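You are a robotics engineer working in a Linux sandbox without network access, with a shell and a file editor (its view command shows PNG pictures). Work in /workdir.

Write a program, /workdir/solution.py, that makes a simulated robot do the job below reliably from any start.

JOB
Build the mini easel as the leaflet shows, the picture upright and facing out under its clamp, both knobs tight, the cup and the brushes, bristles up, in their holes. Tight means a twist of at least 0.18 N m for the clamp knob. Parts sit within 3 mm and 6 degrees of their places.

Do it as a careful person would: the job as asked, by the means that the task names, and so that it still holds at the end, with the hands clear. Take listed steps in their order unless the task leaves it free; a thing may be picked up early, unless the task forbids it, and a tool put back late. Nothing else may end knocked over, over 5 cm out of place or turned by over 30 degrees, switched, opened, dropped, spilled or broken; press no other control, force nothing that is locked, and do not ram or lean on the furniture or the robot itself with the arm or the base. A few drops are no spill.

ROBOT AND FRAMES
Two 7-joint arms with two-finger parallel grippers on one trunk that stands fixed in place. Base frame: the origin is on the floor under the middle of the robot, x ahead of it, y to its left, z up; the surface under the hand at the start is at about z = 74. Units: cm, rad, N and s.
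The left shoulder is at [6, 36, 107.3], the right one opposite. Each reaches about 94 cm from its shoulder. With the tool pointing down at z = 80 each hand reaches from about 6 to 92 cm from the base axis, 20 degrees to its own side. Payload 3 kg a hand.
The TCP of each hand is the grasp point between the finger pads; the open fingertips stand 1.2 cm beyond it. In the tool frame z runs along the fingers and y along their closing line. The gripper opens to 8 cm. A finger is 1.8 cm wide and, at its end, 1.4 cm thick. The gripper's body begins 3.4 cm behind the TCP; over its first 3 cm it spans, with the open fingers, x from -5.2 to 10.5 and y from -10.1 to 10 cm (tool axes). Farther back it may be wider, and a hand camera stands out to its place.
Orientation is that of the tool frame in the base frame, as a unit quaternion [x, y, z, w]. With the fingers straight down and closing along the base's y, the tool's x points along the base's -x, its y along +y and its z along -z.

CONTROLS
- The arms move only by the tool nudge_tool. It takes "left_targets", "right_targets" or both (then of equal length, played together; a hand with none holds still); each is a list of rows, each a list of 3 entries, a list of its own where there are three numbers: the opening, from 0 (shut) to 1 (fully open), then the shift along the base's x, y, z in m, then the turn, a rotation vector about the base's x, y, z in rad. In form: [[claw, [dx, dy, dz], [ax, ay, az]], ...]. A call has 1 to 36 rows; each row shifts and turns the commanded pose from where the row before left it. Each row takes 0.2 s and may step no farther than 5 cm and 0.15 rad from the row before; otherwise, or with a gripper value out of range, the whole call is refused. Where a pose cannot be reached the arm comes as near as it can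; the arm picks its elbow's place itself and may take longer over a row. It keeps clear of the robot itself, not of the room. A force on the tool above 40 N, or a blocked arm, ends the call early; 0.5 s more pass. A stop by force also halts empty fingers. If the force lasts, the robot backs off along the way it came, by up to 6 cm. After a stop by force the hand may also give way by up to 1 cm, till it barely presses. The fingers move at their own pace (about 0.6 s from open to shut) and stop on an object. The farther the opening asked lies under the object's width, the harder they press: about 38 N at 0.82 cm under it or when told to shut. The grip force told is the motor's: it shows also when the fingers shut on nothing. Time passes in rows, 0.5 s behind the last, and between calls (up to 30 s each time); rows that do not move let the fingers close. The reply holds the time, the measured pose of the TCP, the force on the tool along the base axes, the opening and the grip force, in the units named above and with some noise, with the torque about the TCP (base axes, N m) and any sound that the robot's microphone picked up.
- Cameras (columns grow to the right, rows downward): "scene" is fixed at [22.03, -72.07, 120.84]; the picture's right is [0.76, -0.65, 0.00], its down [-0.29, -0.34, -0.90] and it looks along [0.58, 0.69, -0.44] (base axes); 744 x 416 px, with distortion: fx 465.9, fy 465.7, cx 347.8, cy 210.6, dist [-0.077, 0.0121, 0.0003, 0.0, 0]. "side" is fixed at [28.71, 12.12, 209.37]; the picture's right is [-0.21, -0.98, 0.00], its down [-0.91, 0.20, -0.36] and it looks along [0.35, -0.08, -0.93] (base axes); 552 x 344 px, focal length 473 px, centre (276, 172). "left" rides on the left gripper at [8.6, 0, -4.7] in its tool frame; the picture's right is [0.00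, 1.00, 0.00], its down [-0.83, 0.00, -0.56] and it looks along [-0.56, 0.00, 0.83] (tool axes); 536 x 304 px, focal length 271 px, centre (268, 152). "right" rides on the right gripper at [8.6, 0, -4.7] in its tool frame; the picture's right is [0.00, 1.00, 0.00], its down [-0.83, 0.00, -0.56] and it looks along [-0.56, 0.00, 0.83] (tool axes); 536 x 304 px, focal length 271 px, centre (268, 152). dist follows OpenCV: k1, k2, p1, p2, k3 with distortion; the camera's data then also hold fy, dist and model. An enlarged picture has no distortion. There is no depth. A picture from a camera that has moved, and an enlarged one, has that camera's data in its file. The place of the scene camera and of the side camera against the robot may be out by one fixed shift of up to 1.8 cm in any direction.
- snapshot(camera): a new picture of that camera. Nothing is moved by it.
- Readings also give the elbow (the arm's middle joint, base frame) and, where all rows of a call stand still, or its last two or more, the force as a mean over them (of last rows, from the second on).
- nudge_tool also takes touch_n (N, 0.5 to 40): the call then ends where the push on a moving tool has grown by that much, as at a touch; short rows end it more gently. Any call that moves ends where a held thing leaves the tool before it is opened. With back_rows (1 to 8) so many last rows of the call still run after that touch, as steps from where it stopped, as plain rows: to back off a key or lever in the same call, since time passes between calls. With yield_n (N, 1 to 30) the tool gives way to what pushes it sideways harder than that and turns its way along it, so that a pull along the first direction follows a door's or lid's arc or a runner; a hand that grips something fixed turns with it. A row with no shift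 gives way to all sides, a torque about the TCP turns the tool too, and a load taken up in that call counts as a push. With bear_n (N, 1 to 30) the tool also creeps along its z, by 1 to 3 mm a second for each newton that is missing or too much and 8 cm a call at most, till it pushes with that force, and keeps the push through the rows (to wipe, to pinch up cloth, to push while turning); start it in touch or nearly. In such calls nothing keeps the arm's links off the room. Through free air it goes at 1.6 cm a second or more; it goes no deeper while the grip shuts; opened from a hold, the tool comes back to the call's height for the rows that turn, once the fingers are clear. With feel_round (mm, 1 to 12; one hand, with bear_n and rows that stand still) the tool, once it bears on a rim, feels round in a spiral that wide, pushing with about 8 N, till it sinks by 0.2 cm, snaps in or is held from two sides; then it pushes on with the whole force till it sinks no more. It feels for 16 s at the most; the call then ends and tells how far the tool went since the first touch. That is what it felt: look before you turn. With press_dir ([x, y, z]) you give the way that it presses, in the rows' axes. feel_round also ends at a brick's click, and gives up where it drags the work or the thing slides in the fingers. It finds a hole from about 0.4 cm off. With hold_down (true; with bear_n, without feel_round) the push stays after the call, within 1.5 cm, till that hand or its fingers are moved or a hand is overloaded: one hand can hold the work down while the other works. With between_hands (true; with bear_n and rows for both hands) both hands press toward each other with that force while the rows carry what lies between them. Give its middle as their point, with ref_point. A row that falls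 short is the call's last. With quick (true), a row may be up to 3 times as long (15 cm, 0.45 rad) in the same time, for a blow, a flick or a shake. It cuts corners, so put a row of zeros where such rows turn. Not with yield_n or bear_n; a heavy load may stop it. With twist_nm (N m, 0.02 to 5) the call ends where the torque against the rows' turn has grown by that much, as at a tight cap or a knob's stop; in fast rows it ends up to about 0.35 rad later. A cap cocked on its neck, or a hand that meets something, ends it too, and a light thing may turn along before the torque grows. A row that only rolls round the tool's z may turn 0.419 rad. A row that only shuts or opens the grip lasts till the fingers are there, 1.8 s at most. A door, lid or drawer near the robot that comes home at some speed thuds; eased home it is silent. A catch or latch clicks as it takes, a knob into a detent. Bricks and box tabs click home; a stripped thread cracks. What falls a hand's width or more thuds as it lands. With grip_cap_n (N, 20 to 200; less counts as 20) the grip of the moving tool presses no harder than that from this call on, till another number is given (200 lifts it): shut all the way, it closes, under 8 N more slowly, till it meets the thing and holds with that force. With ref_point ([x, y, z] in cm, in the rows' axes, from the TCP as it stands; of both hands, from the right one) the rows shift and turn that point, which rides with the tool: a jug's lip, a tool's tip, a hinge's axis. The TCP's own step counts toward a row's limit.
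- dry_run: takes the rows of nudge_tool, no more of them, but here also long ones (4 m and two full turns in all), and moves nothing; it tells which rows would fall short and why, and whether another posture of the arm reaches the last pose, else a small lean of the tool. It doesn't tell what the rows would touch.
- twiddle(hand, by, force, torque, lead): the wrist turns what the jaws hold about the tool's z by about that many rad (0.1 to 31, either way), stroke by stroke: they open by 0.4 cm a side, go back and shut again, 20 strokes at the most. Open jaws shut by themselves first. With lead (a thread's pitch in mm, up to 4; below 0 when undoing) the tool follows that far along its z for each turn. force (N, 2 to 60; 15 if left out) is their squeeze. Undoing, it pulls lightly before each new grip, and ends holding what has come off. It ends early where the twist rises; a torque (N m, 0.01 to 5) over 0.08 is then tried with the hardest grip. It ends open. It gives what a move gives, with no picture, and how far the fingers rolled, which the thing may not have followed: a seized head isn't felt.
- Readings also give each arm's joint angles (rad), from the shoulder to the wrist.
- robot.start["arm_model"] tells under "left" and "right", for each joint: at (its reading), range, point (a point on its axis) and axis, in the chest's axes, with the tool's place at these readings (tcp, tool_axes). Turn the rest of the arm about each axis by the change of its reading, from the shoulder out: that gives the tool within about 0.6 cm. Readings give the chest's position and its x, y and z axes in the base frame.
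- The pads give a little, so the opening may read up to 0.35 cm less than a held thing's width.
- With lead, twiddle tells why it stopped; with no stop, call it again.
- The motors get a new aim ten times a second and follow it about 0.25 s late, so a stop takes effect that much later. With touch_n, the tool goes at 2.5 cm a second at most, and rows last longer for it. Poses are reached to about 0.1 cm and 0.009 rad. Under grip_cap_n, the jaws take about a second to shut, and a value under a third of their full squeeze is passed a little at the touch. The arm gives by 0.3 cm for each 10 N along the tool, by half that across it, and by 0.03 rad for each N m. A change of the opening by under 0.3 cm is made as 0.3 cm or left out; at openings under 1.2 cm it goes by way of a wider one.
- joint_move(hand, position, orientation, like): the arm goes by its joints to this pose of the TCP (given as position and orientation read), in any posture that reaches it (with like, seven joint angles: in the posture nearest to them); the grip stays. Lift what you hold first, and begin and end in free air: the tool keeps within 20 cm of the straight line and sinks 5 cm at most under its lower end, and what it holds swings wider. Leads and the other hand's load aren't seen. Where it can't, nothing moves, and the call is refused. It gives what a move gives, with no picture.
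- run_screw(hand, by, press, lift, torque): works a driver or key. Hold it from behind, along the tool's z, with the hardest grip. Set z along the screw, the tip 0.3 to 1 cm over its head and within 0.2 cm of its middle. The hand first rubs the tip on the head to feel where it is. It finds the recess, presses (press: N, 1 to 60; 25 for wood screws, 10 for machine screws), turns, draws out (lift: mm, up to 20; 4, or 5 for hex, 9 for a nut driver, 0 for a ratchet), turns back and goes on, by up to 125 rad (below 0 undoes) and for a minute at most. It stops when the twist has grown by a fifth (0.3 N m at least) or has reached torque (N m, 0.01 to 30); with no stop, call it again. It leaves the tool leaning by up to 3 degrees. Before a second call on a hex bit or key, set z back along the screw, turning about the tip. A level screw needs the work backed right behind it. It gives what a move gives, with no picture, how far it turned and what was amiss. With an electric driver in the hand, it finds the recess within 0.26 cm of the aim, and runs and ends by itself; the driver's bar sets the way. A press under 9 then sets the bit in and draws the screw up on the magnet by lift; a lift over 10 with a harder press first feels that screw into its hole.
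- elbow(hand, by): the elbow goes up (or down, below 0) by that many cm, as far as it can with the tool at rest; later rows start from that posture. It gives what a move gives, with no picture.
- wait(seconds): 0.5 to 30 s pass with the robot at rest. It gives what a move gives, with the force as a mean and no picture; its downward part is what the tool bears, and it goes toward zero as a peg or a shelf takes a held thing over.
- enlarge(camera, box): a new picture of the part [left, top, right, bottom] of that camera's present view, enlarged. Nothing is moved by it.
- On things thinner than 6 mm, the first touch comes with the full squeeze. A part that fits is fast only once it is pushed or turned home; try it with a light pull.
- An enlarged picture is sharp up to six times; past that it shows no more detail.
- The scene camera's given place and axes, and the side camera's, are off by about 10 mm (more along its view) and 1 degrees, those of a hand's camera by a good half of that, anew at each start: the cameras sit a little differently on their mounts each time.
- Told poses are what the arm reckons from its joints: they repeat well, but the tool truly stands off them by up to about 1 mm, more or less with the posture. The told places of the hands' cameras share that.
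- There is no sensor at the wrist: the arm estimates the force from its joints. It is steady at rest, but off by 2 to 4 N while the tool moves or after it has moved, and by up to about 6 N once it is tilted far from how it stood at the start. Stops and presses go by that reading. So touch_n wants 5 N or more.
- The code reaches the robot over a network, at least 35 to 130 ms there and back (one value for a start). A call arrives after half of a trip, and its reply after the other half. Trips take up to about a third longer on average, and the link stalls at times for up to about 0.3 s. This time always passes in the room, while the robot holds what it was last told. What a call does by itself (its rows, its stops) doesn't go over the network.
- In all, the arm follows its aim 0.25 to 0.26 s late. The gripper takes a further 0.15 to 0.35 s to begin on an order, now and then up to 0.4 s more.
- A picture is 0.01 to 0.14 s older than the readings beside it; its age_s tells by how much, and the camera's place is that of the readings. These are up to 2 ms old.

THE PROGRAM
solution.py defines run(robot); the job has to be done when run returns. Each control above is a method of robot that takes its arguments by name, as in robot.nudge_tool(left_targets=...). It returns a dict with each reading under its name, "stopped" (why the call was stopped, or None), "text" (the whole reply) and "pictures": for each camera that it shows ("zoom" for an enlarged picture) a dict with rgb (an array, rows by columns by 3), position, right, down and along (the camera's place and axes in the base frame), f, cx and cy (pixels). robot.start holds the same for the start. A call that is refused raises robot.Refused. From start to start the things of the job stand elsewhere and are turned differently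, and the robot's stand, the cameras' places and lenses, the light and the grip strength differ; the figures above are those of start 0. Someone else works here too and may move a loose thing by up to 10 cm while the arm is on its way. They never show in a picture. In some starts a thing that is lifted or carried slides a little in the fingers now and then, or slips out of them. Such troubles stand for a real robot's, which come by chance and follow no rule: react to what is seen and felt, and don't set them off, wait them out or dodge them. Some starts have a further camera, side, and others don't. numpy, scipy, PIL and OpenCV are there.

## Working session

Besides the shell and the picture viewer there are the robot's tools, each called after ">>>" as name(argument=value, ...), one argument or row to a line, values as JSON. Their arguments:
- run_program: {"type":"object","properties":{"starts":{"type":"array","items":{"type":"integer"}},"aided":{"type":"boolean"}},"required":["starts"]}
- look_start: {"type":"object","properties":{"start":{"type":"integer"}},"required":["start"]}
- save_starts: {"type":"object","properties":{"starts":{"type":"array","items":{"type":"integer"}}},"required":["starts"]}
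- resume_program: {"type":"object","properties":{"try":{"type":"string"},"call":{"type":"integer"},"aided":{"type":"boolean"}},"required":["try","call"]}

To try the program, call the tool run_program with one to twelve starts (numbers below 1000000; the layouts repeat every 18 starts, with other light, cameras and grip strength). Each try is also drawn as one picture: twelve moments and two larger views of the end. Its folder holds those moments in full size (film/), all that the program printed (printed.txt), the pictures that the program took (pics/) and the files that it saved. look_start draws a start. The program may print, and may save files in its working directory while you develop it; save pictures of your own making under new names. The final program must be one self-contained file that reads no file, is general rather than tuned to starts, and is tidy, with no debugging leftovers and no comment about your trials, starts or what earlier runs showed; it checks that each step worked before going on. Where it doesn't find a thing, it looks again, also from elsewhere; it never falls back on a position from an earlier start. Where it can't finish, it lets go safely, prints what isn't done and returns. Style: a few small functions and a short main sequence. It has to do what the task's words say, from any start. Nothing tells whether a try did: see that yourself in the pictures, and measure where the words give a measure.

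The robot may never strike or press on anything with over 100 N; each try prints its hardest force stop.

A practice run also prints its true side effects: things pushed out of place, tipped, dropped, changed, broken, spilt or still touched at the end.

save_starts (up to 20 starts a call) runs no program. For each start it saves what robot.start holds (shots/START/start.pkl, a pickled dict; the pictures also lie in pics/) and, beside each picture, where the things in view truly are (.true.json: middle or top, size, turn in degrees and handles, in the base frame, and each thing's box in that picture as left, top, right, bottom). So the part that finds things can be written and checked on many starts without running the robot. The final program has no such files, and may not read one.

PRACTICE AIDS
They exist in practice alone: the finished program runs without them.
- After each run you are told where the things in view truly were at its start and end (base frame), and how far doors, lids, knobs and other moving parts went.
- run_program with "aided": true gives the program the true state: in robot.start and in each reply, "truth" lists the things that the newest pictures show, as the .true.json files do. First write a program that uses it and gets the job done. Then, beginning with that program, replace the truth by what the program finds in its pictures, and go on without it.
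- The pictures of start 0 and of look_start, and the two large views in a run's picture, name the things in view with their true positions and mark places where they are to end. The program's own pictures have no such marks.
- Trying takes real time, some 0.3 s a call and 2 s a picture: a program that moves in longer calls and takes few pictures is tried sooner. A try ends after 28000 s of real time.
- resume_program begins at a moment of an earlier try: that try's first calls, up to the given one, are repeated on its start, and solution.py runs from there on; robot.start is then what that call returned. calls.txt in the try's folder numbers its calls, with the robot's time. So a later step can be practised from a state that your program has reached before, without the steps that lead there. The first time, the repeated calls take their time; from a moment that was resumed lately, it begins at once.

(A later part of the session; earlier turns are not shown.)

```bash
cd /workdir && cat src/3_*.py; cat dev.py
```

```text
# ---------------------------------------------------------------- the arms

UPPER_ARM, FOREARM, WRIST_BACK, WRIST_OUT = 32.66, 39.28, 20.7, 8.8
BERTH = 3.0                                         # room that a travelling arm likes to have


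def finger_boxes(opening):
    return [(both(0.95), sorted(side * (opening / 2 + np.array(y))), z)
            for side in (1, -1) for y, z in (((0, 1.5), (-1, 1.2)), ((0, 2.6), (-3.4, -1)))]


def link_distance(points, a, b):
    """Least distance of the points from each of the lines a to b."""
    offset, line = points - a[:, None].astype("f4"), (b - a).astype("f4")[:, None]
    share = np.clip((offset * line).sum(2) / (line ** 2).sum(2), 0, 1)
    return norm(offset - share[..., None] * line, axis=2).min(1)


class Arm:
    """One arm: its readings, its commanded pose, its camera, and where it can go."""

    def __init__(self, robot, name, bench):
        self.robot, self.name, self.bench, self.side = robot, name, bench, 1 if name == "left" else -1
        start, picture = robot.start, robot.start["pictures"][name]
        model = start["arm_model"][name]
        self.shoulder = np.add(model["point"][0], start["chest position"])
        self.mid_twist = self.side * np.mean(model["range"][6])
        tool = frame(np.add(model["tcp"], start["chest position"]),
                     Rotation.from_matrix(np.transpose(model["tool_axes"])).as_rotvec())
        self.told_mount = inv(tool) @ camera_pose(picture)
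        self.mount = self.told_mount.copy()
        self.lens = picture["f"], np.array([picture["cx"], picture["cy"]]), np.array(picture["rgb"].shape[1::-1])
        self.read(start)
        self.aim, self.claw, self.hand = self.pose, 1.0, Part("hand")
        self.hand.put(self.pose, self)

    def read(self, reply):
        self.pose = frame(reply[self.name + "_position"],
                          Rotation.from_quat(reply[self.name + "_orientation"]).as_rotvec())
        self.force = np.array(reply[self.name + "_ft_force"])
        self.width = reply[self.name + "_gripper_width"]
        return reply

    @property
    def load(self):
        return next((part for part in self.bench.parts if part.holder is self), None)

    @property
    def partner(self):
        return self.bench.arms[self.name == "left"]

    @property
    def empty(self):
        return self.width < 0.3

    def bearing(self, point):
        return np.arctan2(*(point - self.shoulder)[1::-1])

    def skeleton(self, tools):
        """Elbow and wrist at these tool poses, and the ease of each: over 0 is in reach, 1 is comfortable."""
        along = tools[:, :3, 2]
        hub = tools[:, :3, 3] - WRIST_BACK * along
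        ahead = (hub - self.shoulder) * (1, 1, 0)
        out = ahead = unit(ahead - dot(ahead, along) * along)
        for _ in range(2):
            wrist = hub - WRIST_OUT * out
            span, ray = norm(wrist - self.shoulder, axis=1), unit(wrist - self.shoulder)
            up = unit((0, 0, 1) - ray[:, 2:] * ray)
            dip = np.arccos(np.clip((FOREARM ** 2 + span ** 2 - UPPER_ARM ** 2) / (2 * FOREARM * span), -1, 1))[:, None]
            elbow = wrist - FOREARM * (np.cos(dip) * ray - np.sin(dip) * up)
            forearm = np.cos(dip + 0.21) * ray - np.sin(dip + 0.21) * up
            bend = dot(forearm, ahead)
            out = unit(forearm - dot(forearm, along) * along + np.maximum(0, 0.2 - bend) * ahead)
        twist = np.arctan2(-dot(out, tools[:, :3, 1]), -dot(out, tools[:, :3, 0]))[:, 0]
        ease = [(71 - span) / 4, (span - 17) / 12, (bend[:, 0] + 0.55) / 0.9, (2.6 - abs(wrap(twist - self.mid_twist))) / 0.5]
        return elbow, wrist, np.min(ease, axis=0)

    def room(self, tools, parts, opening, load=None):
        """The arm's least distance from these parts, the table and the wall at each tool pose."""
        tools = np.asarray(tools)
        points = np.vstack([part.skin for part in parts] + [NOWHERE[:3, 3]]).astype("f4")
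        elbow, wrist, ease = self.skeleton(tools)
        bulge = 7.5 * self.side * unit(np.cross(tools[:, :3, 2], tools[:, :3, 3] - wrist))
        room = [np.where(ease > 0, 99, -1), link_distance(points, wrist, elbow) - 7,
                link_distance(points, wrist + bulge, (wrist + bulge + elbow) / 2) - 5.5,
                link_distance(points, *(tools[:, :3, 3] - back * tools[:, :3, 2] for back in (15, 26))) - 4.7]
        near = (points > tools[:, :3, 3].min(0) - 28).all(1) & (points < tools[:, :3, 3].max(0) + 28).all(1)
        points = np.vstack([points[near], points[-1]])
        bodies = [(tools, HAND, 1), (tools, finger_boxes(opening), 15)]
        if load:
            bodies.append((tools @ load.offset, [load.shape.bounds], 1))
        for poses, boxes, low_scale in bodies:
            local = (points - poses[:, None, :3, 3].astype("f4")) @ poses[:, :3, :3].astype("f4")
            room += [box_distance(local, box) for box in boxes]
            corners = apply_each(poses, np.vstack([list(product(*box)) for box in boxes]))
            room += [(corners[..., 2].min(1) - self.bench.table) * low_scale, self.bench.wall - corners[..., 0].max(1)]
        return np.min(room, axis=0)

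    def split(self, pose):
        """A pose as place, tilt and yaw, the yaw within the range of the wrist."""
        tilt = unit(np.cross([0, 0, -1], pose[:3, 2])) * np.arccos(np.clip(-pose[2, 2], -1, 1))
        middle = self.bearing(pose[:3, 3]) + self.mid_twist
        return np.r_[pose[:3, 3], tilt, middle + wrap(heading(turned(*-tilt) @ pose @ DOWN) - middle)]

    def path(self, start, goals, step, gentle=True):
        """Poses along straight legs through the goals; gentle legs begin and end slowly."""
        poses = []
        for a, b in zip(map(self.split, [start, *goals]), map(self.split, goals)):
            count = max(norm((b - a)[:3]) / step, (norm((b - a)[3:6]) + abs(b - a)[6]) / 0.13, 0.1)
            shares = np.linspace(0, 1, int(np.ceil(count * (1.5 if gentle else 1))) + 1)[1:, None]
            shares = shares ** 2 * (3 - 2 * shares) if gentle else shares
            poses += [frame(p[:3], p[3:6]) @ turned(z=p[6]) @ DOWN for p in a + shares * (b - a)]
        return poses

    def route(self, goal):
        """Way points to a goal that keep the arm and its load clear of everything."""
        start, load, dice = self.aim, self.load, np.random.default_rng(0)
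        others = self.bench.others(load) + [self.partner.hand]
        routes = [[goal]]
        for height in max(start[2, 3], goal[2, 3]) + np.array([0, 5, 10, 16, 24]):
            routes.append([shift(z=height - end[2, 3]) @ end for end in (start, goal)] + [goal])
        for _ in range(40):
            routes.append([shift(*dice.uniform((-25, -12, 0), (3, 12, 25))) @ end for end in (start, goal)] + [goal])
        ends = self.room([start, goal], others, self.width, load)
        least, escape = 0.7 * np.clip(ends.min(), 0.2, 1.5), 2 * (ends[0] < 0.2)
        best, best_squeeze = None, np.inf
        for route in routes:
            room = self.room(self.path(start, route, 2.0, gentle=False), others, self.width, load)
            squeeze = (np.maximum(0, BERTH - room) ** 2).sum()
            if room[escape:].min(initial=least) >= least and squeeze < best_squeeze - 1:
                best, best_squeeze = route, squeeze
            if best_squeeze < 1 + 6 * np.maximum(0, BERTH - room[[0, -1]]).sum() ** 2:
                break
        if best is None:
            raise Trouble(f"no clear way for the {self.name} hand")
        return best

    def rows(self, poses):
        return {self.name + "_targets": [[self.claw, ((b - a)[:3, 3] / 100).tolist(), turn_of(b @ inv(a)).tolist()]
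                                         for a, b in zip([self.aim] + poses, poses)]}

    def play(self, poses, **options):
        """Sends the tool through these poses; gives the reason if the call was stopped."""
        for first in range(0, len(poses), 36):
            batch = poses[first:first + 36]
            stopped = self.read(self.robot.nudge_tool(**self.rows(batch), **options))["stopped"]
            off = gap(self.pose, batch[-1])
            self.aim = self.pose if stopped or off[0] > 0.2 or off[1] > 0.015 else batch[-1]
            if stopped or off[0] > 1 or off[1] > 0.05:
                return stopped or "out of reach"
        return None

    def go(self, *goals, step=1.5):
        if stopped := self.play(self.path(self.aim, goals, step)):
            raise Trouble(f"the {self.name} hand did not arrive: {stopped}")

    def travel(self, goal):
        """Goes round everything to a goal, elbow high: one that has drifted aside winds up the shoulder."""
        distance, angle = gap(self.aim, goal)
        if distance > 15 or angle > 0.3:
            self.robot.elbow(hand=self.name, by=20)
        self.go(*self.route(goal), step=3.0 if self.load else 4.0)
        self.rest()

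    def feel(self, goal, force=8):
        """Goes slowly toward a goal till it touches; tells whether it did."""
        return bool(self.play(self.path(self.aim, [goal], 0.25, gentle=False), touch_n=force))

    def bring(self, seat, force=8):
        """Shifts the load's origin to a seat's without turning; tells whether it touched on the way."""
        touched = self.feel(shift(*(seat - self.load.pose)[:3, 3]) @ self.aim, force)
        self.rest()
        return touched

    def grip(self, width, **options):
        self.claw = float(np.clip(width / 8, 0, 1))
        self.play([self.aim], **options)

    def rest(self, seconds=0.5):
        self.read(self.robot.wait(seconds=seconds))

    def park(self):
        self.travel(tool_at((38, 48 * self.side, self.bench.table + 38)))

    def look(self, points=None, margin=1.0):
        """A picture of the resting hand's camera, enlarged to show these points."""
        if points is None:
            return View(self, self.robot.snapshot(camera=self.name)["pictures"][self.name])
        focal, centre, size = self.lens
        seen = apply(inv(self.pose @ self.mount), points)
        pixels = np.clip(focal * seen[:, :2] / np.maximum(seen[:, 2:], 1) + centre, 0, size)
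        span = np.ptp(pixels, axis=0) + 2 * margin * focal / max(seen[:, 2].mean(), 1)
        half = size / 2 * np.clip((span / size).max(), 1 / 6, 1)
        middle = np.clip((pixels.min(0) + pixels.max(0)) / 2, half, size - half)
        box = np.r_[middle - half, middle + half].tolist()
        return View(self, self.robot.enlarge(camera=self.name, box=box)["pictures"]["zoom"])

    def sees(self, tool, points, blockers):
        """The share of the points that the camera would see from a tool pose."""
        camera, blockers = tool @ self.mount, [(finger_shape(self.width), tool), *blockers]
        return np.mean(framed(camera, self.lens, points) & ~hidden(points, camera, blockers))

    def vantage(self, point, distance, yaw, lean):
        """The tool pose from which the camera looks straight at a point."""
        tool = tool_at((0, 0, 0), yaw, lean)
        return shift(*(point - apply(tool @ self.mount, (0, 0, distance)))) @ tool


# ======== development hooks ========
import pickle, time, sys, traceback
np.set_printoptions(precision=2, suppress=True, linewidth=170)
_LOG = open('log.txt', 'w'); _N = [0]; _CALL = [0]
def say(*a):
    _print(f'[{_CALL[0]}]', *a, file=_LOG, flush=True)
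_print = print
def six(T): return np.r_[T[:3, 3], np.degrees(turn_of(T))]
def overlay(view, items, blockers=(), k=1.5):
    im = cv2.resize(view.rgb[..., ::-1], None, fx=k, fy=k, interpolation=cv2.INTER_CUBIC)
    for (shape, pose), col in zip(items, [(255, 0, 255), (0, 255, 255), (255, 255, 0)] * 9):
        P = apply(pose, shape.outline(apply(inv(pose), view.camera[:3, 3]))[0])
        P = P[view.shows(P, [(shape, pose), *blockers])]
        for u in view.pixels(apply(inv(view.camera), P)):
            cv2.circle(im, tuple(np.round(((u + 0.5) * k - 0.5) * 8).astype(int).tolist()), 9, col, -1, cv2.LINE_AA, 3)
    return im
_fit = fit; _FITS = []
def fit(shape, pose, views, *a, **k):
    out, share = _fit(shape, pose, views, *a, **k); _FITS.append('%.2f/%.0f' % (share.mean(), (share - 0.3).sum()))
    if k.get('calibrate'): say('  calib share %.2f' % share.mean())
    return out, share
_measure = globals().get('measure')
def measure(arm, part, views, *a, **k):
    _FITS.clear(); before = part.pose; _N[0] += 1
    try: return _measure(arm, part, views, *a, **k)
    finally:
        say(f'  fit#{_N[0]} {part.kind}', 'held' if part.holder is arm else '', ' '.join(_FITS), 'moved', six(inv(before) @ part.pose), 'at', part.pose[:3, 3])
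        ims = [overlay(v, [(part.shape, part.pose)], outlines(arm.bench.others(part))) for v in views[:3]]
        cv2.imwrite(f'fit{_N[0]:03d}_{part.kind}.jpg', np.vstack(ims), [1, 85])
class Spy:
    def __init__(s, r): s._r = r; s.start = r.start; s.Refused = r.Refused; s.truth = r.start.get('truth')
    def __getattr__(s, n):
        f = getattr(s._r, n)
        def call(**k):
            rep = f(**k); _CALL[0] += 1
            if rep.get('truth') is not None: s.truth = rep['truth']
            extra = [l for l in rep['text'].split('\n') if not l.startswith(('left_', 'right_', 't:', 'chest', 'taken')) and 'joints allow' not in l and 'of its own' not in l and 'every row' not in l and n != 'elbow' and 'stops so far' not in l and 'arm so far' not in l and not l.startswith('stopped')]
            if (rep['stopped'] and 'as much as was asked' not in rep['stopped']) or extra: say('   >', n, {a: b for a, b in k.items() if 'targets' not in a}, (rep['stopped'] or '')[:110], [e[:300] for e in extra])
            return rep
        return call
NAMES = {'easel base': 'base', 'easel post': 'post', 'spacer block': 'spacer', 'stubby brush': 'brush', 'canvas ledge': 'ledge', 'posy canvas': 'canvas', 'canvas clamp': 'clamp', 'top rail': 'rail', 'dipping cup': 'cup', 'clamp knob': 'knob', 'canvas holder': 'stand', 'parts holder': 'rack', 'easel leaflet': 'leaflet'}
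def true_poses(truth):
    out = {}
    for t in truth: out.setdefault(NAMES.get(t['name'], t['name']), []).append(frame((*t['centre'][:2], t['foot_top_z'][0]), (0, 0, np.radians(t['yaw']))))
    return out
def tell(robot, *kinds):
    for t in robot.truth or []:
        if NAMES.get(t['name']) in kinds or (not kinds and t['tilt'] > 13 and 'leaflet' not in t['name']): say('   TRUE', NAMES.get(t['name']), t['centre'], 'yaw', t['yaw'], 'tilt', t['tilt'], t['foot_top_z'])

SCENE = {}; ROBOT = [None]
def scene_zoom(P, rad, cam='scene'):
    p = SCENE[cam]
    v = apply(inv(camera_pose(p)), P); u = p['f'] * v[:2] / v[2] + [p['cx'], p['cy']]; h = p['f'] * rad / v[2]
    size = np.array(p['size']); half = np.array([h * size[0] / size[1], h]); half = np.minimum(half, size / 2 - 1); u = np.clip(u, half + 0.01, size - half - 0.01)
    return ROBOT[0].enlarge(camera=cam, box=np.r_[u - half, u + half].tolist())['pictures']['zoom']['rgb']
def snap(name, P, rad): cv2.imwrite(f'z{_CALL[0]:04d}_{name}.jpg', scene_zoom(P, rad)[..., ::-1])
class Packer(pickle.Pickler):
    def persistent_id(s, o):
        if isinstance(o, type) and o.__name__ in ('Bench', 'Arm', 'Part', 'View', 'Shape', 'Plan'): return ('g', o.__name__)
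        if o is NOWHERE: return ('g', 'NOWHERE')
        if isinstance(o, Spy): return ('robot', 0)
        if isinstance(o, Shape): return next((('shape', k) for k, v in SHAPES.items() if v is o), None)
        if isinstance(o, np.ndarray) and o.ndim == 3 and o.dtype == 'f4' and o.shape[2] == 3 and o.size > 99999: return ('none', 0)
class Unpacker(pickle.Unpickler):
    def persistent_load(s, p): return globals()[p[1]] if p[0] == 'g' else ROBOT[0] if p[0] == 'robot' else SHAPES[p[1]] if p[0] == 'shape' else None
def save(bench, name, loud=True, **more):
    with open(name + '.pkl', 'wb') as f: Packer(f).dump(dict(scene=SCENE, call=_CALL[0], n=_N[0], bench=bench, truth=ROBOT[0].truth, **more))
    loud and say('SAVED', name)
def unpack(path):
    d = Unpacker(open(path, 'rb')).load()
    for v in d.get('views', ()): v.image = cv2.GaussianBlur(np.sqrt(v.rgb.astype('f4') / 255), (0, 0), 0.7)
    return d
def restore(robot, path):
    ROBOT[0] = robot; d = unpack(path); SCENE.update(d['scene']); _CALL[0], _N[0] = d['call'], d['n']
    return d['bench']
def hook(name, before=None, after=None):
    owner, _, attr = name.rpartition('.'); space = globals()[owner] if owner else None
    f = getattr(space, attr) if owner else globals()[name]
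    def g(*a, **k):
        if before: before(*a, **k)
        r = f(*a, **k)
        if after: after(r, *a, **k)
        return r
    setattr(space, attr, g) if owner else globals().__setitem__(name, g)
def traced(f):
    def g(robot):
        robot = ROBOT[0] = Spy(robot); globals()['print'] = _fail_fast
        if 'scene' in robot.start['pictures']:
            p = robot.start['pictures']['scene']; SCENE['scene'] = dict({k: v for k, v in p.items() if k != 'rgb'}, size=p['rgb'].shape[1::-1])
        try: f(robot)
        except Exception:
            say(*[f'{t.name}:{t.lineno}' for t in traceback.extract_tb(sys.exc_info()[2]) if t.name != 'g'], repr(sys.exc_info()[1])); sys.stdout.write(traceback.format_exc().split('\n')[-2][-150:])
    return g
def state(p): return p.kind + (' none' if p.offset is NOWHERE else ' at %s tilt %.0f' % (p.middle.round(1), np.degrees(tilt(p.pose))))
def near_truth(p):
    ts = [t for t in ROBOT[0].truth or [] if NAMES.get(t['name']) == p.kind]
    return [(t['centre'], t['tilt']) for t in sorted(ts, key=lambda t: norm(p.middle - t['centre']))[:1 + (p.offset is NOWHERE)]]
hook('take', lambda part, plan: say('TAKE', part.kind, plan.arm.name, 'merit %.2f' % plan.merit, 'from', plan.start[:2, 3], 'tilt %.0f' % np.degrees(tilt(plan.start)), 'to', plan.goal[:3, 3], 'tilt %.0f' % np.degrees(tilt(plan.goal)), 'tool z', (plan.start @ plan.grasp)[:3, 2], (plan.goal @ plan.grasp)[:3, 2]),
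     lambda r, part, plan: say('  width', plan.arm.width, 'F', plan.arm.force))
hook('calibrate', None, lambda r, arm, parts: say('  mount', arm.name, six(inv(arm.told_mount) @ arm.mount)))
hook('Arm.bring', None, lambda r, arm, seat, *a: say('  bring', 'TOUCH' if r else '', six(inv(seat) @ arm.load.pose), 'F', arm.force))
hook('Bench.find_all', None, lambda r, b, v: say('found', [(p.kind, *p.pose[:2, 3].round(1).tolist(), round(np.degrees(heading(p.pose)))) for p in b.parts if p.holder is None], 'missing', [p.kind for p in b.missing]))
hook('sight', None, lambda r, arm, part, reach: on_posts(part) and say('  tips', *[apply(inv(RISER) @ p.offset, (0, 0, POST_TIP)) for p in standing_posts(arm.bench)]))
hook('take', lambda part, plan: save(plan.arm.bench, 't%d' % _CALL[0], False))
hook('place_base', lambda b: save(b, 's0'))
hook('install', lambda b, part: save(b, 's%d_%d' % (b.job.index(part), _CALL[0])), lambda r, b, part: ('scene' in SCENE and snap(part.kind, apply(b.base.pose, (0, 2, 13)), 15), tell(ROBOT[0], part.kind)))
hook('seated', None, lambda r, arm, part: say('  SEATED', part.kind, r))
hook('clear_hands', lambda b: (save(b, 'c%d' % _CALL[0]), say('  clear', [(a.load and a.load.kind, a.width) for a in b.arms], b.busy.pose[:3, 3]), snap('trouble', b.busy.pose[:3, 3] * (1, 1, 0) + (0, 0, 85), 25)))
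hook('threaded', None, lambda r, arm: say('  THREADED', r))
hook('hunt', lambda b, part, views: save(b, 'h%d' % _CALL[0], False, part=part, views=views))
hook('hand_over', None, lambda r, b, part: say('  HANDOVER', r is not None))
hook('let_go', lambda arm, pose, holder=None: isinstance(holder, Arm) and snap('handover', arm.pose[:3, 3], 25))
_VIEWS = []
hook('views_around', None, lambda r, *a: _VIEWS.__setitem__(slice(None), r))
def inspected(r, b, part, guesses):
    say('INSPECT', len(guesses), 'guesses', len(_VIEWS), 'views', apply(guesses[0], part.shape.middle), '->', state(part), near_truth(part), 'fits', *sorted(_FITS[-5:])[:-3:-1]); _FITS.clear()
    save(b, 'i%d' % _CALL[0], False, part=part, views=_VIEWS, guesses=guesses)
    if _VIEWS: cv2.imwrite(f'i{_CALL[0]:04d}_{part.kind}.jpg', np.vstack([overlay(v, [(part.shape, guesses[0] if part.offset is NOWHERE else part.pose)], outlines(b.others(part)), 1) for v in _VIEWS[:3]]), [1, 85])
hook('inspect', None, inspected)
_LAST = []
def _fail_fast(*a):
    say('PRINT', *a)
    if _LAST[-1:] == [a] and ('no hand' in a[0] or 'cannot be found' in a[0]): raise RuntimeError(a[0])
    _LAST.append(a)
```

```bash
cd /workdir && cat src/4_*.py
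```

```text
# ---------------------------------------------------------------- finding things

# Colours as log(red / green), log(blue / green) and log(green), less those of the table top.
PALETTE = [("table", 0, 0, 0), ("table", 0, 0, -0.45), ("red", 0.95, 0.1, -1.1), ("blue", -0.1, 0.65, -0.95),
           ("wood", 0.4, -0.17, 0.2), ("wood", 0.53, -0.3, 0), ("wood", 0.57, -0.38, -0.45),
           ("dark", 0.42, -0.02, -0.35), ("dark", 0.54, -0.11, -0.6), ("dark", 0.42, -0.15, -1.25),
           ("black", 0.21, 0.15, -0.6), ("black", 0.22, 0.1, -1.2), ("white", 0.21, 0.12, 0.4), ("white", 0.2, 0.06, 0)]
# What each thing shows from above: patches as colour, middle, and half length and width (or a radius).
PATCHES = dict(
    base=[("wood", (0, 0, 2.2), (10, 8.75))],
    rack=[("black", (0, 0, 2.4), (10, 3.5)), ("wood", (-7.5, 0, 13), (0.8,)), ("wood", (-2, 0, 13), (0.8,))],
    stand=[("black", (0, -2.2, 1.2), (6, 1.3)), ("white", (0, 0, 11.2), (7.5, 0.8))],
    leaflet=[("white", (0, 2.5, 0.3), (21, 2.5)), ("white", (0, 6, 11), (20, 2)), ("table", (0, -1.2, 0), (21, 1.2)),
             ("table", (-22.5, 0, 0), (1.2, 2)), ("table", (22.5, 0, 0), (1.2, 2))],
    ledge=[("wood", (0, 0, 1.2), (8.5, 2.6))],
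    clamp=[("dark", (0, 0, 1.2), (8.5, 2.55))],
    rail=[("wood", (0, 0, 1.2), (8.5, 1.2))],
    cup=[("red", (0, 0, 2.4), (2.0,))],
    spacer=[("dark", (0, 0, 1.2), (1.5, 1.5))],
    knob=[("black", (0, 0, 1.2), (1.4,))])
COLOURS = dict({kind: patches[0][0] for kind, patches in PATCHES.items()}, post="wood", canvas="white", brush="blue")
FACES = frame(turn=pi / 2 * np.array([(0, 0, 0), (2, 0, 0), (1, 0, 0), (-1, 0, 0), (0, 1, 0), (0, -1, 0)]))
TURNS = dict(base=4, ledge=2, clamp=2, spacer=3)    # ways round that only the edges tell apart
CELL = 0.4
GRID = np.stack(np.meshgrid(np.arange(16, 120, CELL), np.arange(-72, 72, CELL), indexing="ij"), -1)


def tones(view):
    red, green, blue = np.log(cv2.GaussianBlur(view.rgb.astype("f4"), (0, 0), 0.8) + 4).transpose(2, 0, 1)
    return np.dstack([red - green, blue - green, green])


def table_tone(views):
    """The colour of the green top in one camera's pictures."""
    seen = np.vstack([tones(view)[::4, ::4].reshape(-1, 3) for view in views])
    greenness = -seen[:, 0] - seen[:, 1]
    return np.median(seen[greenness > np.percentile(greenness, 65)], axis=0)


def mean_under(layer, stencil):
    return cv2.filter2D(layer, -1, stencil / stencil.sum())


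class Survey:
    """Several views of the table, sorted by colour and laid over each other at any height."""

    def __init__(self, bench, views):
        self.bench, self.views, self.labels, self.open = bench, views, [], []
        for view in views:
            tone = tones(view) - table_tone([v for v in views if v.arm is view.arm])
            self.labels.append(np.argmin([norm((tone - entry[1:]) * (1, 1, 0.25), axis=2) for entry in PALETTE], 0))
            self.open.append(1 - covered(view, [(view.fingers, view.tool)]))
        self.green = self.layer("table", 0)[0]
        _, areas, sizes, _ = cv2.connectedComponentsWithStats((self.green > 0.5).astype("u1"))
        rim = cv2.convexHull(np.argwhere(areas == 1 + sizes[1:, 4].argmax())[:, ::-1].astype("i4"))
        self.top = cv2.erode(cv2.fillConvexPoly(np.zeros_like(self.green), rim, 1), np.ones((7, 7)))

    def blank(self, parts):
        """From now on, leaves out the pixels that these parts cover."""
        self.open = [mask * (1 - covered(view, outlines(parts))) for view, mask in zip(self.views, self.open)]

    def vote(self, images, points):
        """Given an image for each view, their mean at the places where these points show."""
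        total, count = 0, 0.3
        for view, image, mask in zip(self.views, images, self.open):
            pixels = view.pixels(apply(inv(view.camera), points)).astype("f4")
            total += cv2.remap(image * mask, pixels, None, cv2.INTER_LINEAR)
            count += cv2.remap(mask, pixels, None, cv2.INTER_LINEAR)
        return total / count

    def showing(self, colour):
        return [np.array([entry[0] == colour for entry in PALETTE], "f4")[label] for label in self.labels]

    def layer(self, colour, height):
        """For each cell at this height, the share of the views that show the colour, and anything but table."""
        points = np.dstack([GRID, np.full(GRID.shape[:2], self.bench.table + height)])
        return self.vote(self.showing(colour), points), self.vote([1 - bare for bare in self.showing("table")], points)

    def matches(self, kind):
        """The best poses for a thing's patches to show their colour, with bare table around it."""
        layers = [self.layer(colour, middle[2]) for colour, middle, _ in PATCHES[kind]]
        span = int(max(norm(middle[:2]) + norm(half) for _, middle, half in PATCHES[kind]) / CELL) + 5
        offsets = np.moveaxis(np.mgrid[-span:span + 1, -span:span + 1, :1], 0, -1)[:, :, 0] * CELL
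        best, best_yaw = np.zeros((2, *GRID.shape[:2]), "f4")
        for yaw in np.linspace(-pi, pi, 4 * (span // 2), endpoint=False):
            local = [(abs(apply(turned(z=-yaw), offsets) - middle)[..., :2], half) for _, middle, half in PATCHES[kind]]
            outside = [(at - half).max(2) if len(half) == 2 else norm(at, axis=2) - half for at, half in local]
            shown = [mean_under(layer[0] * self.top, cells < 0) for layer, cells in zip(layers, outside)]
            score = np.prod(np.maximum(shown, 0), axis=0) ** (1 / len(shown))
            score -= 0.8 * (kind != "leaflet") * mean_under(layers[0][1], abs(outside[0] - 1.2) < 0.6)
            best_yaw[score > best] = yaw
            best = np.maximum(best, score)
        peaks = np.argwhere((best > max(0.25, 0.75 * best.max())) & (best == cv2.dilate(best, np.ones((9, 9)))))
        found = [(best[i, j], frame((*GRID[i, j], self.bench.table), (0, 0, best_yaw[i, j]))) for i, j in peaks]
        return sorted(found, key=lambda entry: -entry[0])[:3]

    def refine(self, part, pose, reach, around):
        """Fits a part's edges in each of its three best views; gives the best pose and the mean match."""
        points = apply(pose, part.shape.skin[::4])
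        views = sorted(self.views, key=lambda v: norm((v.camera - pose)[:3, 3]) - 60 * v.shows(points, around).mean())
        fits = [fit(part.shape, pose, [view], FLAT, reach, frame(points.mean(0)), around) for view in views[:3]]
        return max(fits, key=lambda entry: entry[1].sum())[0], np.concatenate([match for _, match in fits]).mean()

    def locate(self, part, around):
        """Puts an upright part where its colours and edges are, if there is such a place."""
        turns = np.linspace(0, 2 * pi, TURNS.get(part.kind, 1), endpoint=False)
        fits = [(*self.refine(part, pose @ turned(z=turn), 3.0 if part.kind == "leaflet" else 1.0, around), score)
                for score, pose in self.matches(part.kind) for turn in turns]
        pose, match, score = max(fits, key=lambda entry: entry[1] + entry[2], default=(NOWHERE, 0, 0))
        part.put(pose if match > 0.4 else NOWHERE)

    def evidence(self, part):
        """Images that speak for a part where its colour shows, the more if unexplained, and against it on bare table."""
        alike = outlines(other for other in self.bench.others(part)
                         if COLOURS[other.kind] == COLOURS[part.kind] or other.kind == "leaflet")
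        return [0.1 + shown * (0.9 - 0.5 * covered(view, alike)) - 2 * bare
                for view, shown, bare in zip(self.views, self.showing(COLOURS[part.kind]), self.showing("table"))]

    def support(self, images, points):
        """How much the evidence speaks for these points; little under the table."""
        return self.vote(images, points) - 3 * np.maximum(0, self.bench.table - points[..., 2])

    def cloud(self, images, part, ruled_out):
        """Points, on the table or on known things, that mark the likeliest place for a lost part."""
        bench, dice, count, radius = self.bench, self.bench.dice, 30000, np.ptp(part.shape.bounds, axis=1).max() / 2
        skins = np.vstack([part.skin for part in bench.parts if part.offset is not NOWHERE])
        points = np.stack([np.c_[dice.choice(GRID[bench.bare > 0], count), bench.table + dice.uniform(0.3, 3, count)],
                           dice.choice(skins, count) + dice.normal(0, 1.5, (count, 3))])
        strength = (self.support(images, points) - np.maximum(0, norm(points - part.last[:3, 3], axis=2) - 40) / 50
                    - 3 * (norm(points[:, :, None] - ruled_out, axis=3).min(2) < 2 + radius))
        best = np.argsort(-strength, axis=None)[:400]
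        points, weight = points.reshape(-1, 3)[best], np.exp(10 * strength.ravel()[best])
        together = norm(points[:, None] - points, axis=2) < 1 + radius
        weight *= together[np.argmax(together @ weight)]
        return dice.choice(points, (count, 6), p=weight / weight.sum()).mean(1)

    def guesses(self, part, ruled_out):
        """Different poses of a lost part, on any face, at the place where the views speak most for it."""
        dice, images = self.bench.dice, self.evidence(part)
        core = dice.permutation(part.shape.core - part.shape.middle)[:48]
        count = len(cloud := self.cloud(images, part, ruled_out))
        poses = (frame(cloud, dice.normal(0, 0.3, (count, 3)) * dice.integers(2, size=(count, 1)))
                 @ frame(turn=dice.uniform(-pi, pi, (count, 1)) * (0, 0, 1)) @ dice.choice(FACES, count)
                 @ frame(dice.choice(core, count) * dice.random((count, 1)) ** 3))
        poses = poses[np.argsort(-self.support(images, apply_each(poses, core)).clip(0).mean(1))[:300]]
        scores = np.full(300, -9.0)
        for step in np.r_[0, np.geomspace(1.2, 0.2, 80)]:
            at, turn = dice.normal(0, step, (2, 300, 3)) * (dice.random((2, 300, 3)) < 0.35)
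            others = poses @ frame(at, 0.1 * turn)
            new = self.support(images, apply_each(others, core)).mean(1)
            poses[new > scores], scores = others[new > scores], np.maximum(new, scores)
        return distinct(part, poses[np.argsort(-scores)] @ frame(-part.shape.middle))


def distinct(part, poses):
    """Those of the poses near the first that look different from all before them."""
    found, points = [], part.shape.skin[::5]
    for pose in poses:
        alike = apply_each(pose @ twins(part), points)
        near = norm(apply(pose, part.shape.middle) - apply(poses[0], part.shape.middle)) < 5
        if near and all(norm(alike - apply(other, points), axis=2).max(1).min() > 0.9 for other in found):
            found.append(pose)
    return found[:30]


def covered(view, things):
    mask = np.zeros(view.rgb.shape[:2], "f4")
    for shape, pose in things:
        for corners in shape.corners:
            seen = apply(inv(view.camera) @ pose, corners)
            if seen[:, 2].min() > 1:
                rim = cv2.convexHull(view.pixels(seen).round().astype("i4"))
                cv2.polylines(cv2.fillConvexPoly(mask, rim, 1), [rim], True, 1, 4)
    return mask


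def blooms(views, canvas):
    """How much strong colour the upper part of the canvas's front shows: a posy does, its stems or a back don't."""
    points = apply(canvas, list(product(np.linspace(-6, 6, 25), [-0.85], np.linspace(6, 9.5, 8))))
    shares = [0]
    for view in views:
        if view.shows(points, [(SHAPES["canvas"], canvas)]).mean() > 0.9:
            tone = view.sample(tones(view), view.pixels(apply(inv(view.camera), points))[None])[0, :, :2]
            shares.append(np.mean(norm(tone - np.median(tone, axis=0), axis=1) > 0.3))
    return max(shares)


def hollow(views, cup):
    """How much the views speak for the cup's mouth being at this end: it is dark within a bright rim."""
    rings = apply(cup, [np.c_[polygon(24, radius), np.full(24, 4.8)] for radius in (1.3, 1.8, 1.9, 2.0)])
    reds = [view.sample(view.image, view.pixels(apply(inv(view.camera), rings)))[..., 0]
            for view in views if view.shows(rings[0], [(SHAPES["cup"], cup)]).all()]
    return sum(np.median(red[1:].max(0) / red[0]) - 1.1 for red in reds)


def right_way_round(part, pose, views):
    """Of the poses with the same outline, the one that the part's looks speak for."""
    looks = dict(canvas=blooms, cup=hollow).get(part.kind, lambda *_: 0)
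    flips = frame(part.shape.middle, pi * np.eye(4, 3, -1)) @ frame(-part.shape.middle)
    return max(pose @ flips, key=lambda flipped: looks(views, flipped))


# ---------------------------------------------------------------- the bench

# The leaflet's order, with each part's seat on the base.
SEATS = [("base", np.eye(4)), *(("post", RISER @ shift(x)) for x in POST_X[::-1]),
         *(("spacer", RISER @ shift(x, 0, 3.6)) for x in POST_X), ("ledge", RISER @ shift(0, -LEDGE_HOLES, 5.8)),
         ("canvas", RISER @ shift(0, -1.75, 7.0)), ("clamp", RISER @ shift(0, -CLAMP_HOLES, 17.5)),
         ("rail", RISER @ shift(0, 0, POST_WOOD)), *(("knob", RISER @ shift(x, 0, 21.9)) for x in POST_X),
         ("cup", CUP_HOLE @ shift(z=-1.95)), *(("brush", hole @ shift(z=-1.95)) for hole in BRUSH_HOLES)]
LOOKOUTS = (36, 40, -0.4), (56, 44, -0.2), (74, 36, -0.15), (69, 9, -0.15), (52, 4, -0.3), (36, 12, -0.4)


class Bench:
    """The table, the things on it and the two arms."""

    def __init__(self, robot):
        self.table, self.wall, self.bare = 74.0, 92.0, None
        self.dice = np.random.default_rng(0)
        self.job = [Part(kind, seat=seat) for kind, seat in SEATS]
        self.fixtures = rack, stand, _ = [Part(kind) for kind in ("rack", "stand", "leaflet")]
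        self.parts, self.base = self.job + self.fixtures, self.job[0]
        for part, x in zip(self.all("post") + self.all("brush"), (-7.5, -2, 3, 7.5)):
            part.put(rack.pose @ shift(x, 0, 0.4), rack)
        self.all("canvas")[0].put(stand.pose @ shift(z=0.6), stand)
        self.arms = [Arm(robot, name, self) for name in ("left", "right")]
        self.busy, self.begun = self.arms[0], False

    @property
    def missing(self):
        return [part for kind in COLOURS for part in self.all(kind) if part.offset is NOWHERE and kind != "leaflet"]

    def all(self, kind):
        return [part for part in self.parts if part.kind == kind]

    def others(self, *parts):
        return [part for part in self.parts if part not in parts]

    def use(self, arm):
        """Only one arm is over the table at a time, unless the other holds something out to it."""
        if self.busy is not arm and not self.busy.load:
            self.busy.park()
        self.busy = arm

    def look_around(self, stray=0.0):
        views = []
        for arm in (self.busy, self.busy.partner):
            self.use(arm)
            for x, y, lean in LOOKOUTS + stray * self.dice.uniform(-1, 1, (len(LOOKOUTS), 3)) * (4, 6, 0.1):
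                with suppress(Trouble):
                    arm.travel(tool_at((x, y * arm.side, self.table + 38), 0, lean))
                    views.append(arm.look())
        return views

    def find_all(self, views):
        """Checks that each loose thing is where it was, and seeks those that are not and cannot have fallen.

        A base that has moved may lie askew on something: its place is only noted for a closer look.
        """
        survey = Survey(self, views)
        loose = [part for kind in COLOURS for part in self.all(kind) if part.holder is None]
        for part in loose:
            pose, match = survey.refine(part, part.pose, 1.0, outlines(self.others(part)))
            part.put(pose if match > 0.6 else NOWHERE)
        for part in loose:
            if part.offset is NOWHERE and not (self.begun and part in self.job[1:]):
                survey.blank(self.parts)
                survey.locate(part, outlines(self.others(part)))
                if self.begun and part is self.base:
                    part.put(NOWHERE)
        if not self.begun:
            survey.blank(self.parts)
            clutter = cv2.morphologyEx(1.0 * (survey.layer("table", 0)[1] > 0.6), cv2.MORPH_OPEN, np.ones((3, 3)))
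            self.bare = cv2.distanceTransform((survey.top > clutter).astype("u1"), cv2.DIST_L2, 5) * CELL
            self.wall = GRID[survey.top > 0, 0].max()
```

```bash
cd /workdir && cat src/5_*.py
```

```text
# ---------------------------------------------------------------- planning

Hold = namedtuple("Hold", "point symmetry leans entry caught release")
# point: the TCP's place in the part; symmetry: how many ways round it fits; leans: of the tool, to seat it;
# entry, caught and release: the heights over its seat where it goes in, is surely guided and is let go.
HOLDS = dict(
    base=Hold(BLOCK @ shift(z=-1.5), 1, (0,), 0, 0, 0),
    post=Hold(shift(z=19.55), 4, (0, 0.25), 3.6, 2.8, 0),
    spacer=Hold(shift(z=1.45), 4, (0,), 19.1, 16.0, 14.7),
    ledge=Hold(shift(z=1.35), 1, (0,), 16.9, 13.6, 12.0),
    canvas=Hold(shift(z=10.0), 1, (0,), 0.8, 0.4, 0),
    clamp=Hold(shift(z=1.45), 1, (0,), 4.8, 1.6, 0),
    rail=Hold(shift(z=1.35), 2, (0,), 2.0, 1.1, 0),
    knob=Hold(shift(z=1.5), 10, (0,), 0.8, 1.1, 0.7),
    cup=Hold(shift(z=4.0), 12, (0, 0.3), 1.95, 1.2, 0),
    brush=Hold(shift(z=10.5), 12, (0, 0.3), 1.95, 1.2, 0))
LIFT = 6.0                                          # frees any part and clears the low ones
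SITES = list(product(range(46, 63, 4), (-14, -8, -4, 0, 4, 8, 14)))
SLACK = 1.1                                         # by how much the jaws open wider than the part
Plan = namedtuple("Plan", "merit arm grasp width start goal")


def usable(kind, candidates):
    """Numbers those of the tool poses and costs at which the part fits the hand, and adds its width between the pads."""
    shape, found = SHAPES[kind], []
    jaws = np.array(list(product((-0.9, 0, 0.9), np.arange(-4, 4, 0.05), (-2, -1, 0, 0.5, 1.1))))
    for grasp, cost in candidates:
        across = jaws[shape.holds(apply(grasp, jaws)), 1]
        low, high = across.min(initial=0), across.max(initial=0)
        room = min(box_distance(apply(inv(grasp), shape.skin), box) for box in HAND)
        if abs(low + high) < 0.5 and 0.7 < high - low < 5.6 and room > 0.15:
            found.append((grasp, cost, high - low + 0.05))
    return dict(enumerate(found))


@cache
def grasps(kind, aside=False):
    """Tool poses in an upright part's frame. There are more for only moving it on the table."""
    hold = HOLDS[kind]
    points = [hold.point] + [shift(0, -6, TRAY - 0.55)] * (kind == "base")
    leans = (0, 0.3, -0.3, 0.55, -0.55, 0.8) if aside else hold.leans
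    slides = (0, -4, 4) if aside and kind in ("base", "ledge", "clamp", "rail") else (0,)
    return usable(kind, ((point @ tool_at((slide, 0, 0.3 * (lean not in hold.leans)), flip, lean),
                          0.5 * abs(lean) + 0.06 * abs(slide) + 0.3 * (point is not hold.point))
                         for point, flip, lean, slide in product(points, (0, pi)[:1 + hold.symmetry % 2], leans, slides)))


@cache
def grasps_all_round(kind):
    """The like for a part that has fallen over: by its sides or by its top and bottom, and from any direction.

    A long part is also taken off its middle, and a small one askew, since the jaws turn it straight.
    """
    shape, found = SHAPES[kind], []
    half = np.ptp(shape.bounds, axis=1) / 2
    sides = [(0, 0), (pi / 2, 0), (pi / 2, pi), (0, pi)][:3 + HOLDS[kind].symmetry % 2]
    variants = [(share, 0) if half.max() > 5 else (0, share) for share in (0, 0.45, -0.45, 0.8, -0.8)]
    for (roll, flip), lean, (share, skew), short in product(sides, np.arange(40) * pi / 20, variants, (0.8, 1.3)):
        slide = share * half * (half == half.max())
        tool = frame(shape.middle + slide, (roll, 0, 0)) @ tool_at((0, 0, 0), flip, lean)
        depth = ((half + np.sign(tool[:3, 2]) * slide) / (abs(tool[:3, 2]) + 1e-9)).min()
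        found.append((tool @ frame((0, 0, -max(short, depth - 1.8)), (0, 0, skew)),
                      0.04 * norm(slide) + 0.2 * (short - 0.8 + roll) + 0.5 * abs(skew) ** 0.3))
    return usable(kind, found)


def grasps_aside(part):
    return grasps_all_round(part.kind) if part.fallen else grasps(part.kind, True)


def twins(part):
    """The turns that leave a part looking the same."""
    turns = frame(turn=np.outer(np.linspace(0, 2 * pi, HOLDS[part.kind].symmetry, endpoint=False), (0, 0, 1)))
    return np.concatenate([turns, turns @ frame(2 * part.shape.middle, (pi, 0, 0))]) if part.kind in ("spacer", "rail") else turns


def grips(bench, part, pose, around, choice):
    """For each arm and grasp that can serve a pose: how well, and at which of the poses that look alike."""
    found, poses = {}, pose @ twins(part)
    for arm, (number, (grasp, cost, width)) in product(bench.arms, choice.items()):
        tools = poses @ grasp
        handy = (tools[:, 2, 2] < -0.55) & (abs(tools[:, 2, 1]) < 0.45)
        if not handy.any():
            continue
        tools = tools[handy]
        stages = np.concatenate([tools, tools @ shift(z=-4), tools @ shift(z=-9), shift(z=7) @ tools])
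        merit = np.minimum(arm.skeleton(stages)[2], 1).reshape(4, -1).min(0)
        if merit.max() > 0.1:
            room = arm.room(stages, around, width + SLACK).reshape(4, -1).min(0)
            merit = np.minimum(merit, np.interp(room, (0.2, 0.7, 2.5), (0, 0.6, 1))) - 0.2 * (1 + tools[:, 2, 2])
            twist = np.array([abs(arm.split(tool)[6] - arm.bearing(pose[:3, 3])) for tool in tools])
            best = np.argmax(merit - 0.04 * twist - abs(tools[:, 2, 1]) * part.fallen)
            if merit[best] > 0.1:
                found[arm, number] = Plan(merit[best] * (1 - cost), arm, grasp, width, *[poses[handy][best]] * 2)
    return found


def best_plan(starts, goals):
    """The best way to carry a part in one grip, or None."""
    pairs = [(starts[key], goals[key]) for key in starts if key in goals]
    plans = [a._replace(merit=2 / (1 / a.merit + 1 / b.merit), goal=b.goal) for a, b in pairs]
    return max(plans, key=lambda plan: plan.merit, default=None)


class Seating:
    """The ways to seat a part on a base at some site, among the things that are there at its turn."""

    def __init__(self, bench, part, site):
        turn, hold = bench.job.index(part), HOLDS[part.kind]
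        self.bench, self.part, self.easel = bench, part, [Part(p.kind, site @ p.seat) for p in bench.job[:turn]]
        self.around = self.easel + bench.job[turn + 1:] + bench.fixtures
        self.choice = grasps(part.kind, part is bench.base)
        self.goals = grips(bench, part, site @ part.seat @ shift(z=hold.release), self.around, self.choice)
        self.merit = max((goal.merit for goal in self.goals.values()), default=-20)

    def plan(self, pose):
        if self.easel and self.easel[0].distance(apply(pose, self.part.shape.skin)) < 1.5:
            return None
        return best_plan(grips(self.bench, self.part, pose, self.around, self.choice), self.goals)


def bare_under(bench, points):
    """The least distance of these points from the table's edge and from unknown things."""
    cells = np.clip(((points[:, :2] - GRID[0, 0]) / CELL).astype(int), 0, np.subtract(bench.bare.shape, 1))
    return bench.bare[cells[:, 0], cells[:, 1]].min()


def choose_site(bench):
    """A pose for the base, facing the robot, that both hands reach well and that needs few parts moved."""
    loose = [part for part in bench.job[1:] if part.holder is None]
    movable = [part for part in loose if grips(bench, part, part.pose, bench.others(*loose), grasps_aside(part))] + [bench.base]

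    def cost(site):
        skin = apply(site, bench.base.shape.skin)
        if bare_under(bench, skin) < 1 or min(thing.distance(skin) for thing in bench.fixtures) < 4:
            return np.inf
        total = 0.02 * gap(site, bench.base.pose)[0]
        for part in bench.job:
            seating = Seating(bench, part, site)
            plan = seating.plan(part.pose)
            total += 0.7 / plan.merit if plan else 3 - seating.merit if part in movable else 20
        return total

    return min((frame((x, y, bench.table), (0, 0, -pi / 2)) for x, y in SITES), key=cost)


def leeway(bench, part, pose, around):
    """How far a part at some pose would be from the table's edge and from all other things."""
    skin = apply(pose, part.shape.skin[::2])
    return min(bare_under(bench, skin) + 0.5, *(thing.distance(skin) for thing in around))


def free_spots(bench, part, around):
    """Upright poses for a part on the bare table, the near and roomy ones first."""
    spots, near = [], (46, 0) if part.fallen else part.pose[:2, 3]
    for x, y, yaw in product(range(30, 80, 4), range(-52, 53, 4), np.arange(0, 2 * pi / HOLDS[part.kind].symmetry, pi / 4)):
        spot = frame((x, y, bench.table), (0, 0, yaw))
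        if (clear := leeway(bench, part, spot, around)) > 2.5:
            spots.append((0.1 * norm(spot[:2, 3] - near) - min(clear, 10) + bench.dice.random(), spot))
    return [spot for _, spot in sorted(spots, key=lambda entry: entry[0])[:300]]


def rests(bench, part, spots, around):
    """Low poses for a fallen part at some of these spots, the most upright first: askew, it drops onto the nearer face."""
    spots, poses = [spot @ turned(z=bench.dice.uniform(-pi, pi)) for spot in islice(spots, 16)], []
    for angle in (0, 0.4, pi / 2, pi / 2 + 0.4, pi):
        skin = apply(turned(y=angle), part.shape.skin)
        if np.ptp(skin[:, 2]) < 6.2:
            poses += [spot @ frame(-np.r_[skin.mean(0)[:2], skin[:, 2].min()], (0, angle, 0)) for spot in spots]
    return [pose for pose in poses if leeway(bench, part, pose, around) > 2]


def side_trip(bench, part, site):
    """A plan to set a part down at a free spot from where it can go straight to its seat, or None."""
    starts = grips(bench, part, part.pose, bench.others(part), grasps_aside(part))
    seating, choice = Seating(bench, part, site), {number: grasps_aside(part)[number] for _, number in starts}
    around = bench.others(part) + seating.easel
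    spots = (spot for spot in (free_spots(bench, part, around) if starts else ())
             if (onward := seating.plan(spot)) and onward.merit > 0.9 * seating.merit)
    for spot in rests(bench, part, spots, around) if part.fallen else spots:
        plan = best_plan(starts, grips(bench, part, spot, around, choice))
        if plan and plan.merit > (0.4 if part.fallen else 0.7) * best_plan(starts, starts).merit:
            return plan
    return None


def sharing(part, held, grasp, width, arm):
    """How well an arm's hand can see and grip a part that the other hand holds: over 0 will do, 1 is comfortable."""
    skin = apply(inv(grasp) @ held, SHAPES["hand"].skin)
    room = min(box_distance(skin, box) for box in HAND + finger_boxes(width + SLACK))
    seen = room > 0.7 and arm.sees(grasp @ shift(z=-9), part.shape.skin[::3], [(SHAPES["hand"], held)])
    return min((room - 0.7) / 1.5, seen / 0.8)


def hand_over(bench, part):
    """Plans for one hand to pick up a fallen part and hold it out, and for the other to take it from there; or None."""
    count, dice, around, options = 4000, bench.dice, bench.others(part), []
    meetings = (frame(dice.uniform((36, -14, bench.table + 22), (58, 14, bench.table + 40), (count, 3)),
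                      Rotation.random(count, dice).as_rotvec()) @ frame(-part.shape.middle))

    def ease(arm, grasp):
        tools = meetings @ grasp
        _, wrist, reach = arm.skeleton(tools)
        return np.min([reach, (arm.side * wrist[:, 1] - 6) / 10, (0.3 - tools[:, 2, 2]) / 0.8], axis=0)

    takers = [(goal, twin, np.minimum(*(ease(goal.arm, twin @ goal.grasp @ shift(z=-back)) for back in (0, 9))))
              for goal in Seating(bench, part, bench.base.pose).goals.values() for twin in twins(part)]
    for start in grips(bench, part, part.pose, around, grasps_aside(part)).values():
        held = inv(part.pose) @ start.start @ start.grasp
        giving = ease(start.arm, held)
        for goal, twin, taking in takers:
            if goal.arm is not start.arm and (fit_in := sharing(part, held, twin @ goal.grasp, goal.width, goal.arm)) > 0:
                for best in np.argsort(-(merits := np.minimum(giving, taking)))[:5]:
                    options.append((min(merits[best], 1) * fit_in * start.merit * goal.merit, meetings[best], held, start, goal, twin))
    for merit, meeting, held, start, goal, twin in sorted(options, key=lambda option: -option[0]):
        taker = meeting @ twin @ goal.grasp
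        rooms = *start.arm.room([meeting @ held], around, 3), *goal.arm.room([taker, taker @ shift(z=-9)], around, 3)
        if merit > 0.03 and min(rooms) > BERTH:
            return start._replace(goal=meeting @ held @ inv(start.grasp)), goal._replace(start=meeting @ twin)
    return None


def blocker(bench, part):
    """The loose neighbour that keeps the hand from a part, if there is one."""
    loose = [other for other in bench.job[1:] if other.holder is None and other is not part]
    ways = grips(bench, part, part.pose, bench.others(part, *loose), grasps(part.kind))
    plan = best_plan(ways, ways)
    rooms = {other: plan.arm.room([plan.start @ plan.grasp], [other], plan.width + SLACK)[0] for other in loose if plan}
    return min((other for other in rooms if rooms[other] < 0.5), key=rooms.get, default=None)


def next_move(bench, part, site):
    """What to set aside, and how, so that a part can go to its seat: a neighbour in the way, or the part itself."""
    for mover in (blocker(bench, part), part):
        if mover and mover.holder is None and (plan := side_trip(bench, mover, site)):
            return mover, plan
    return None
```

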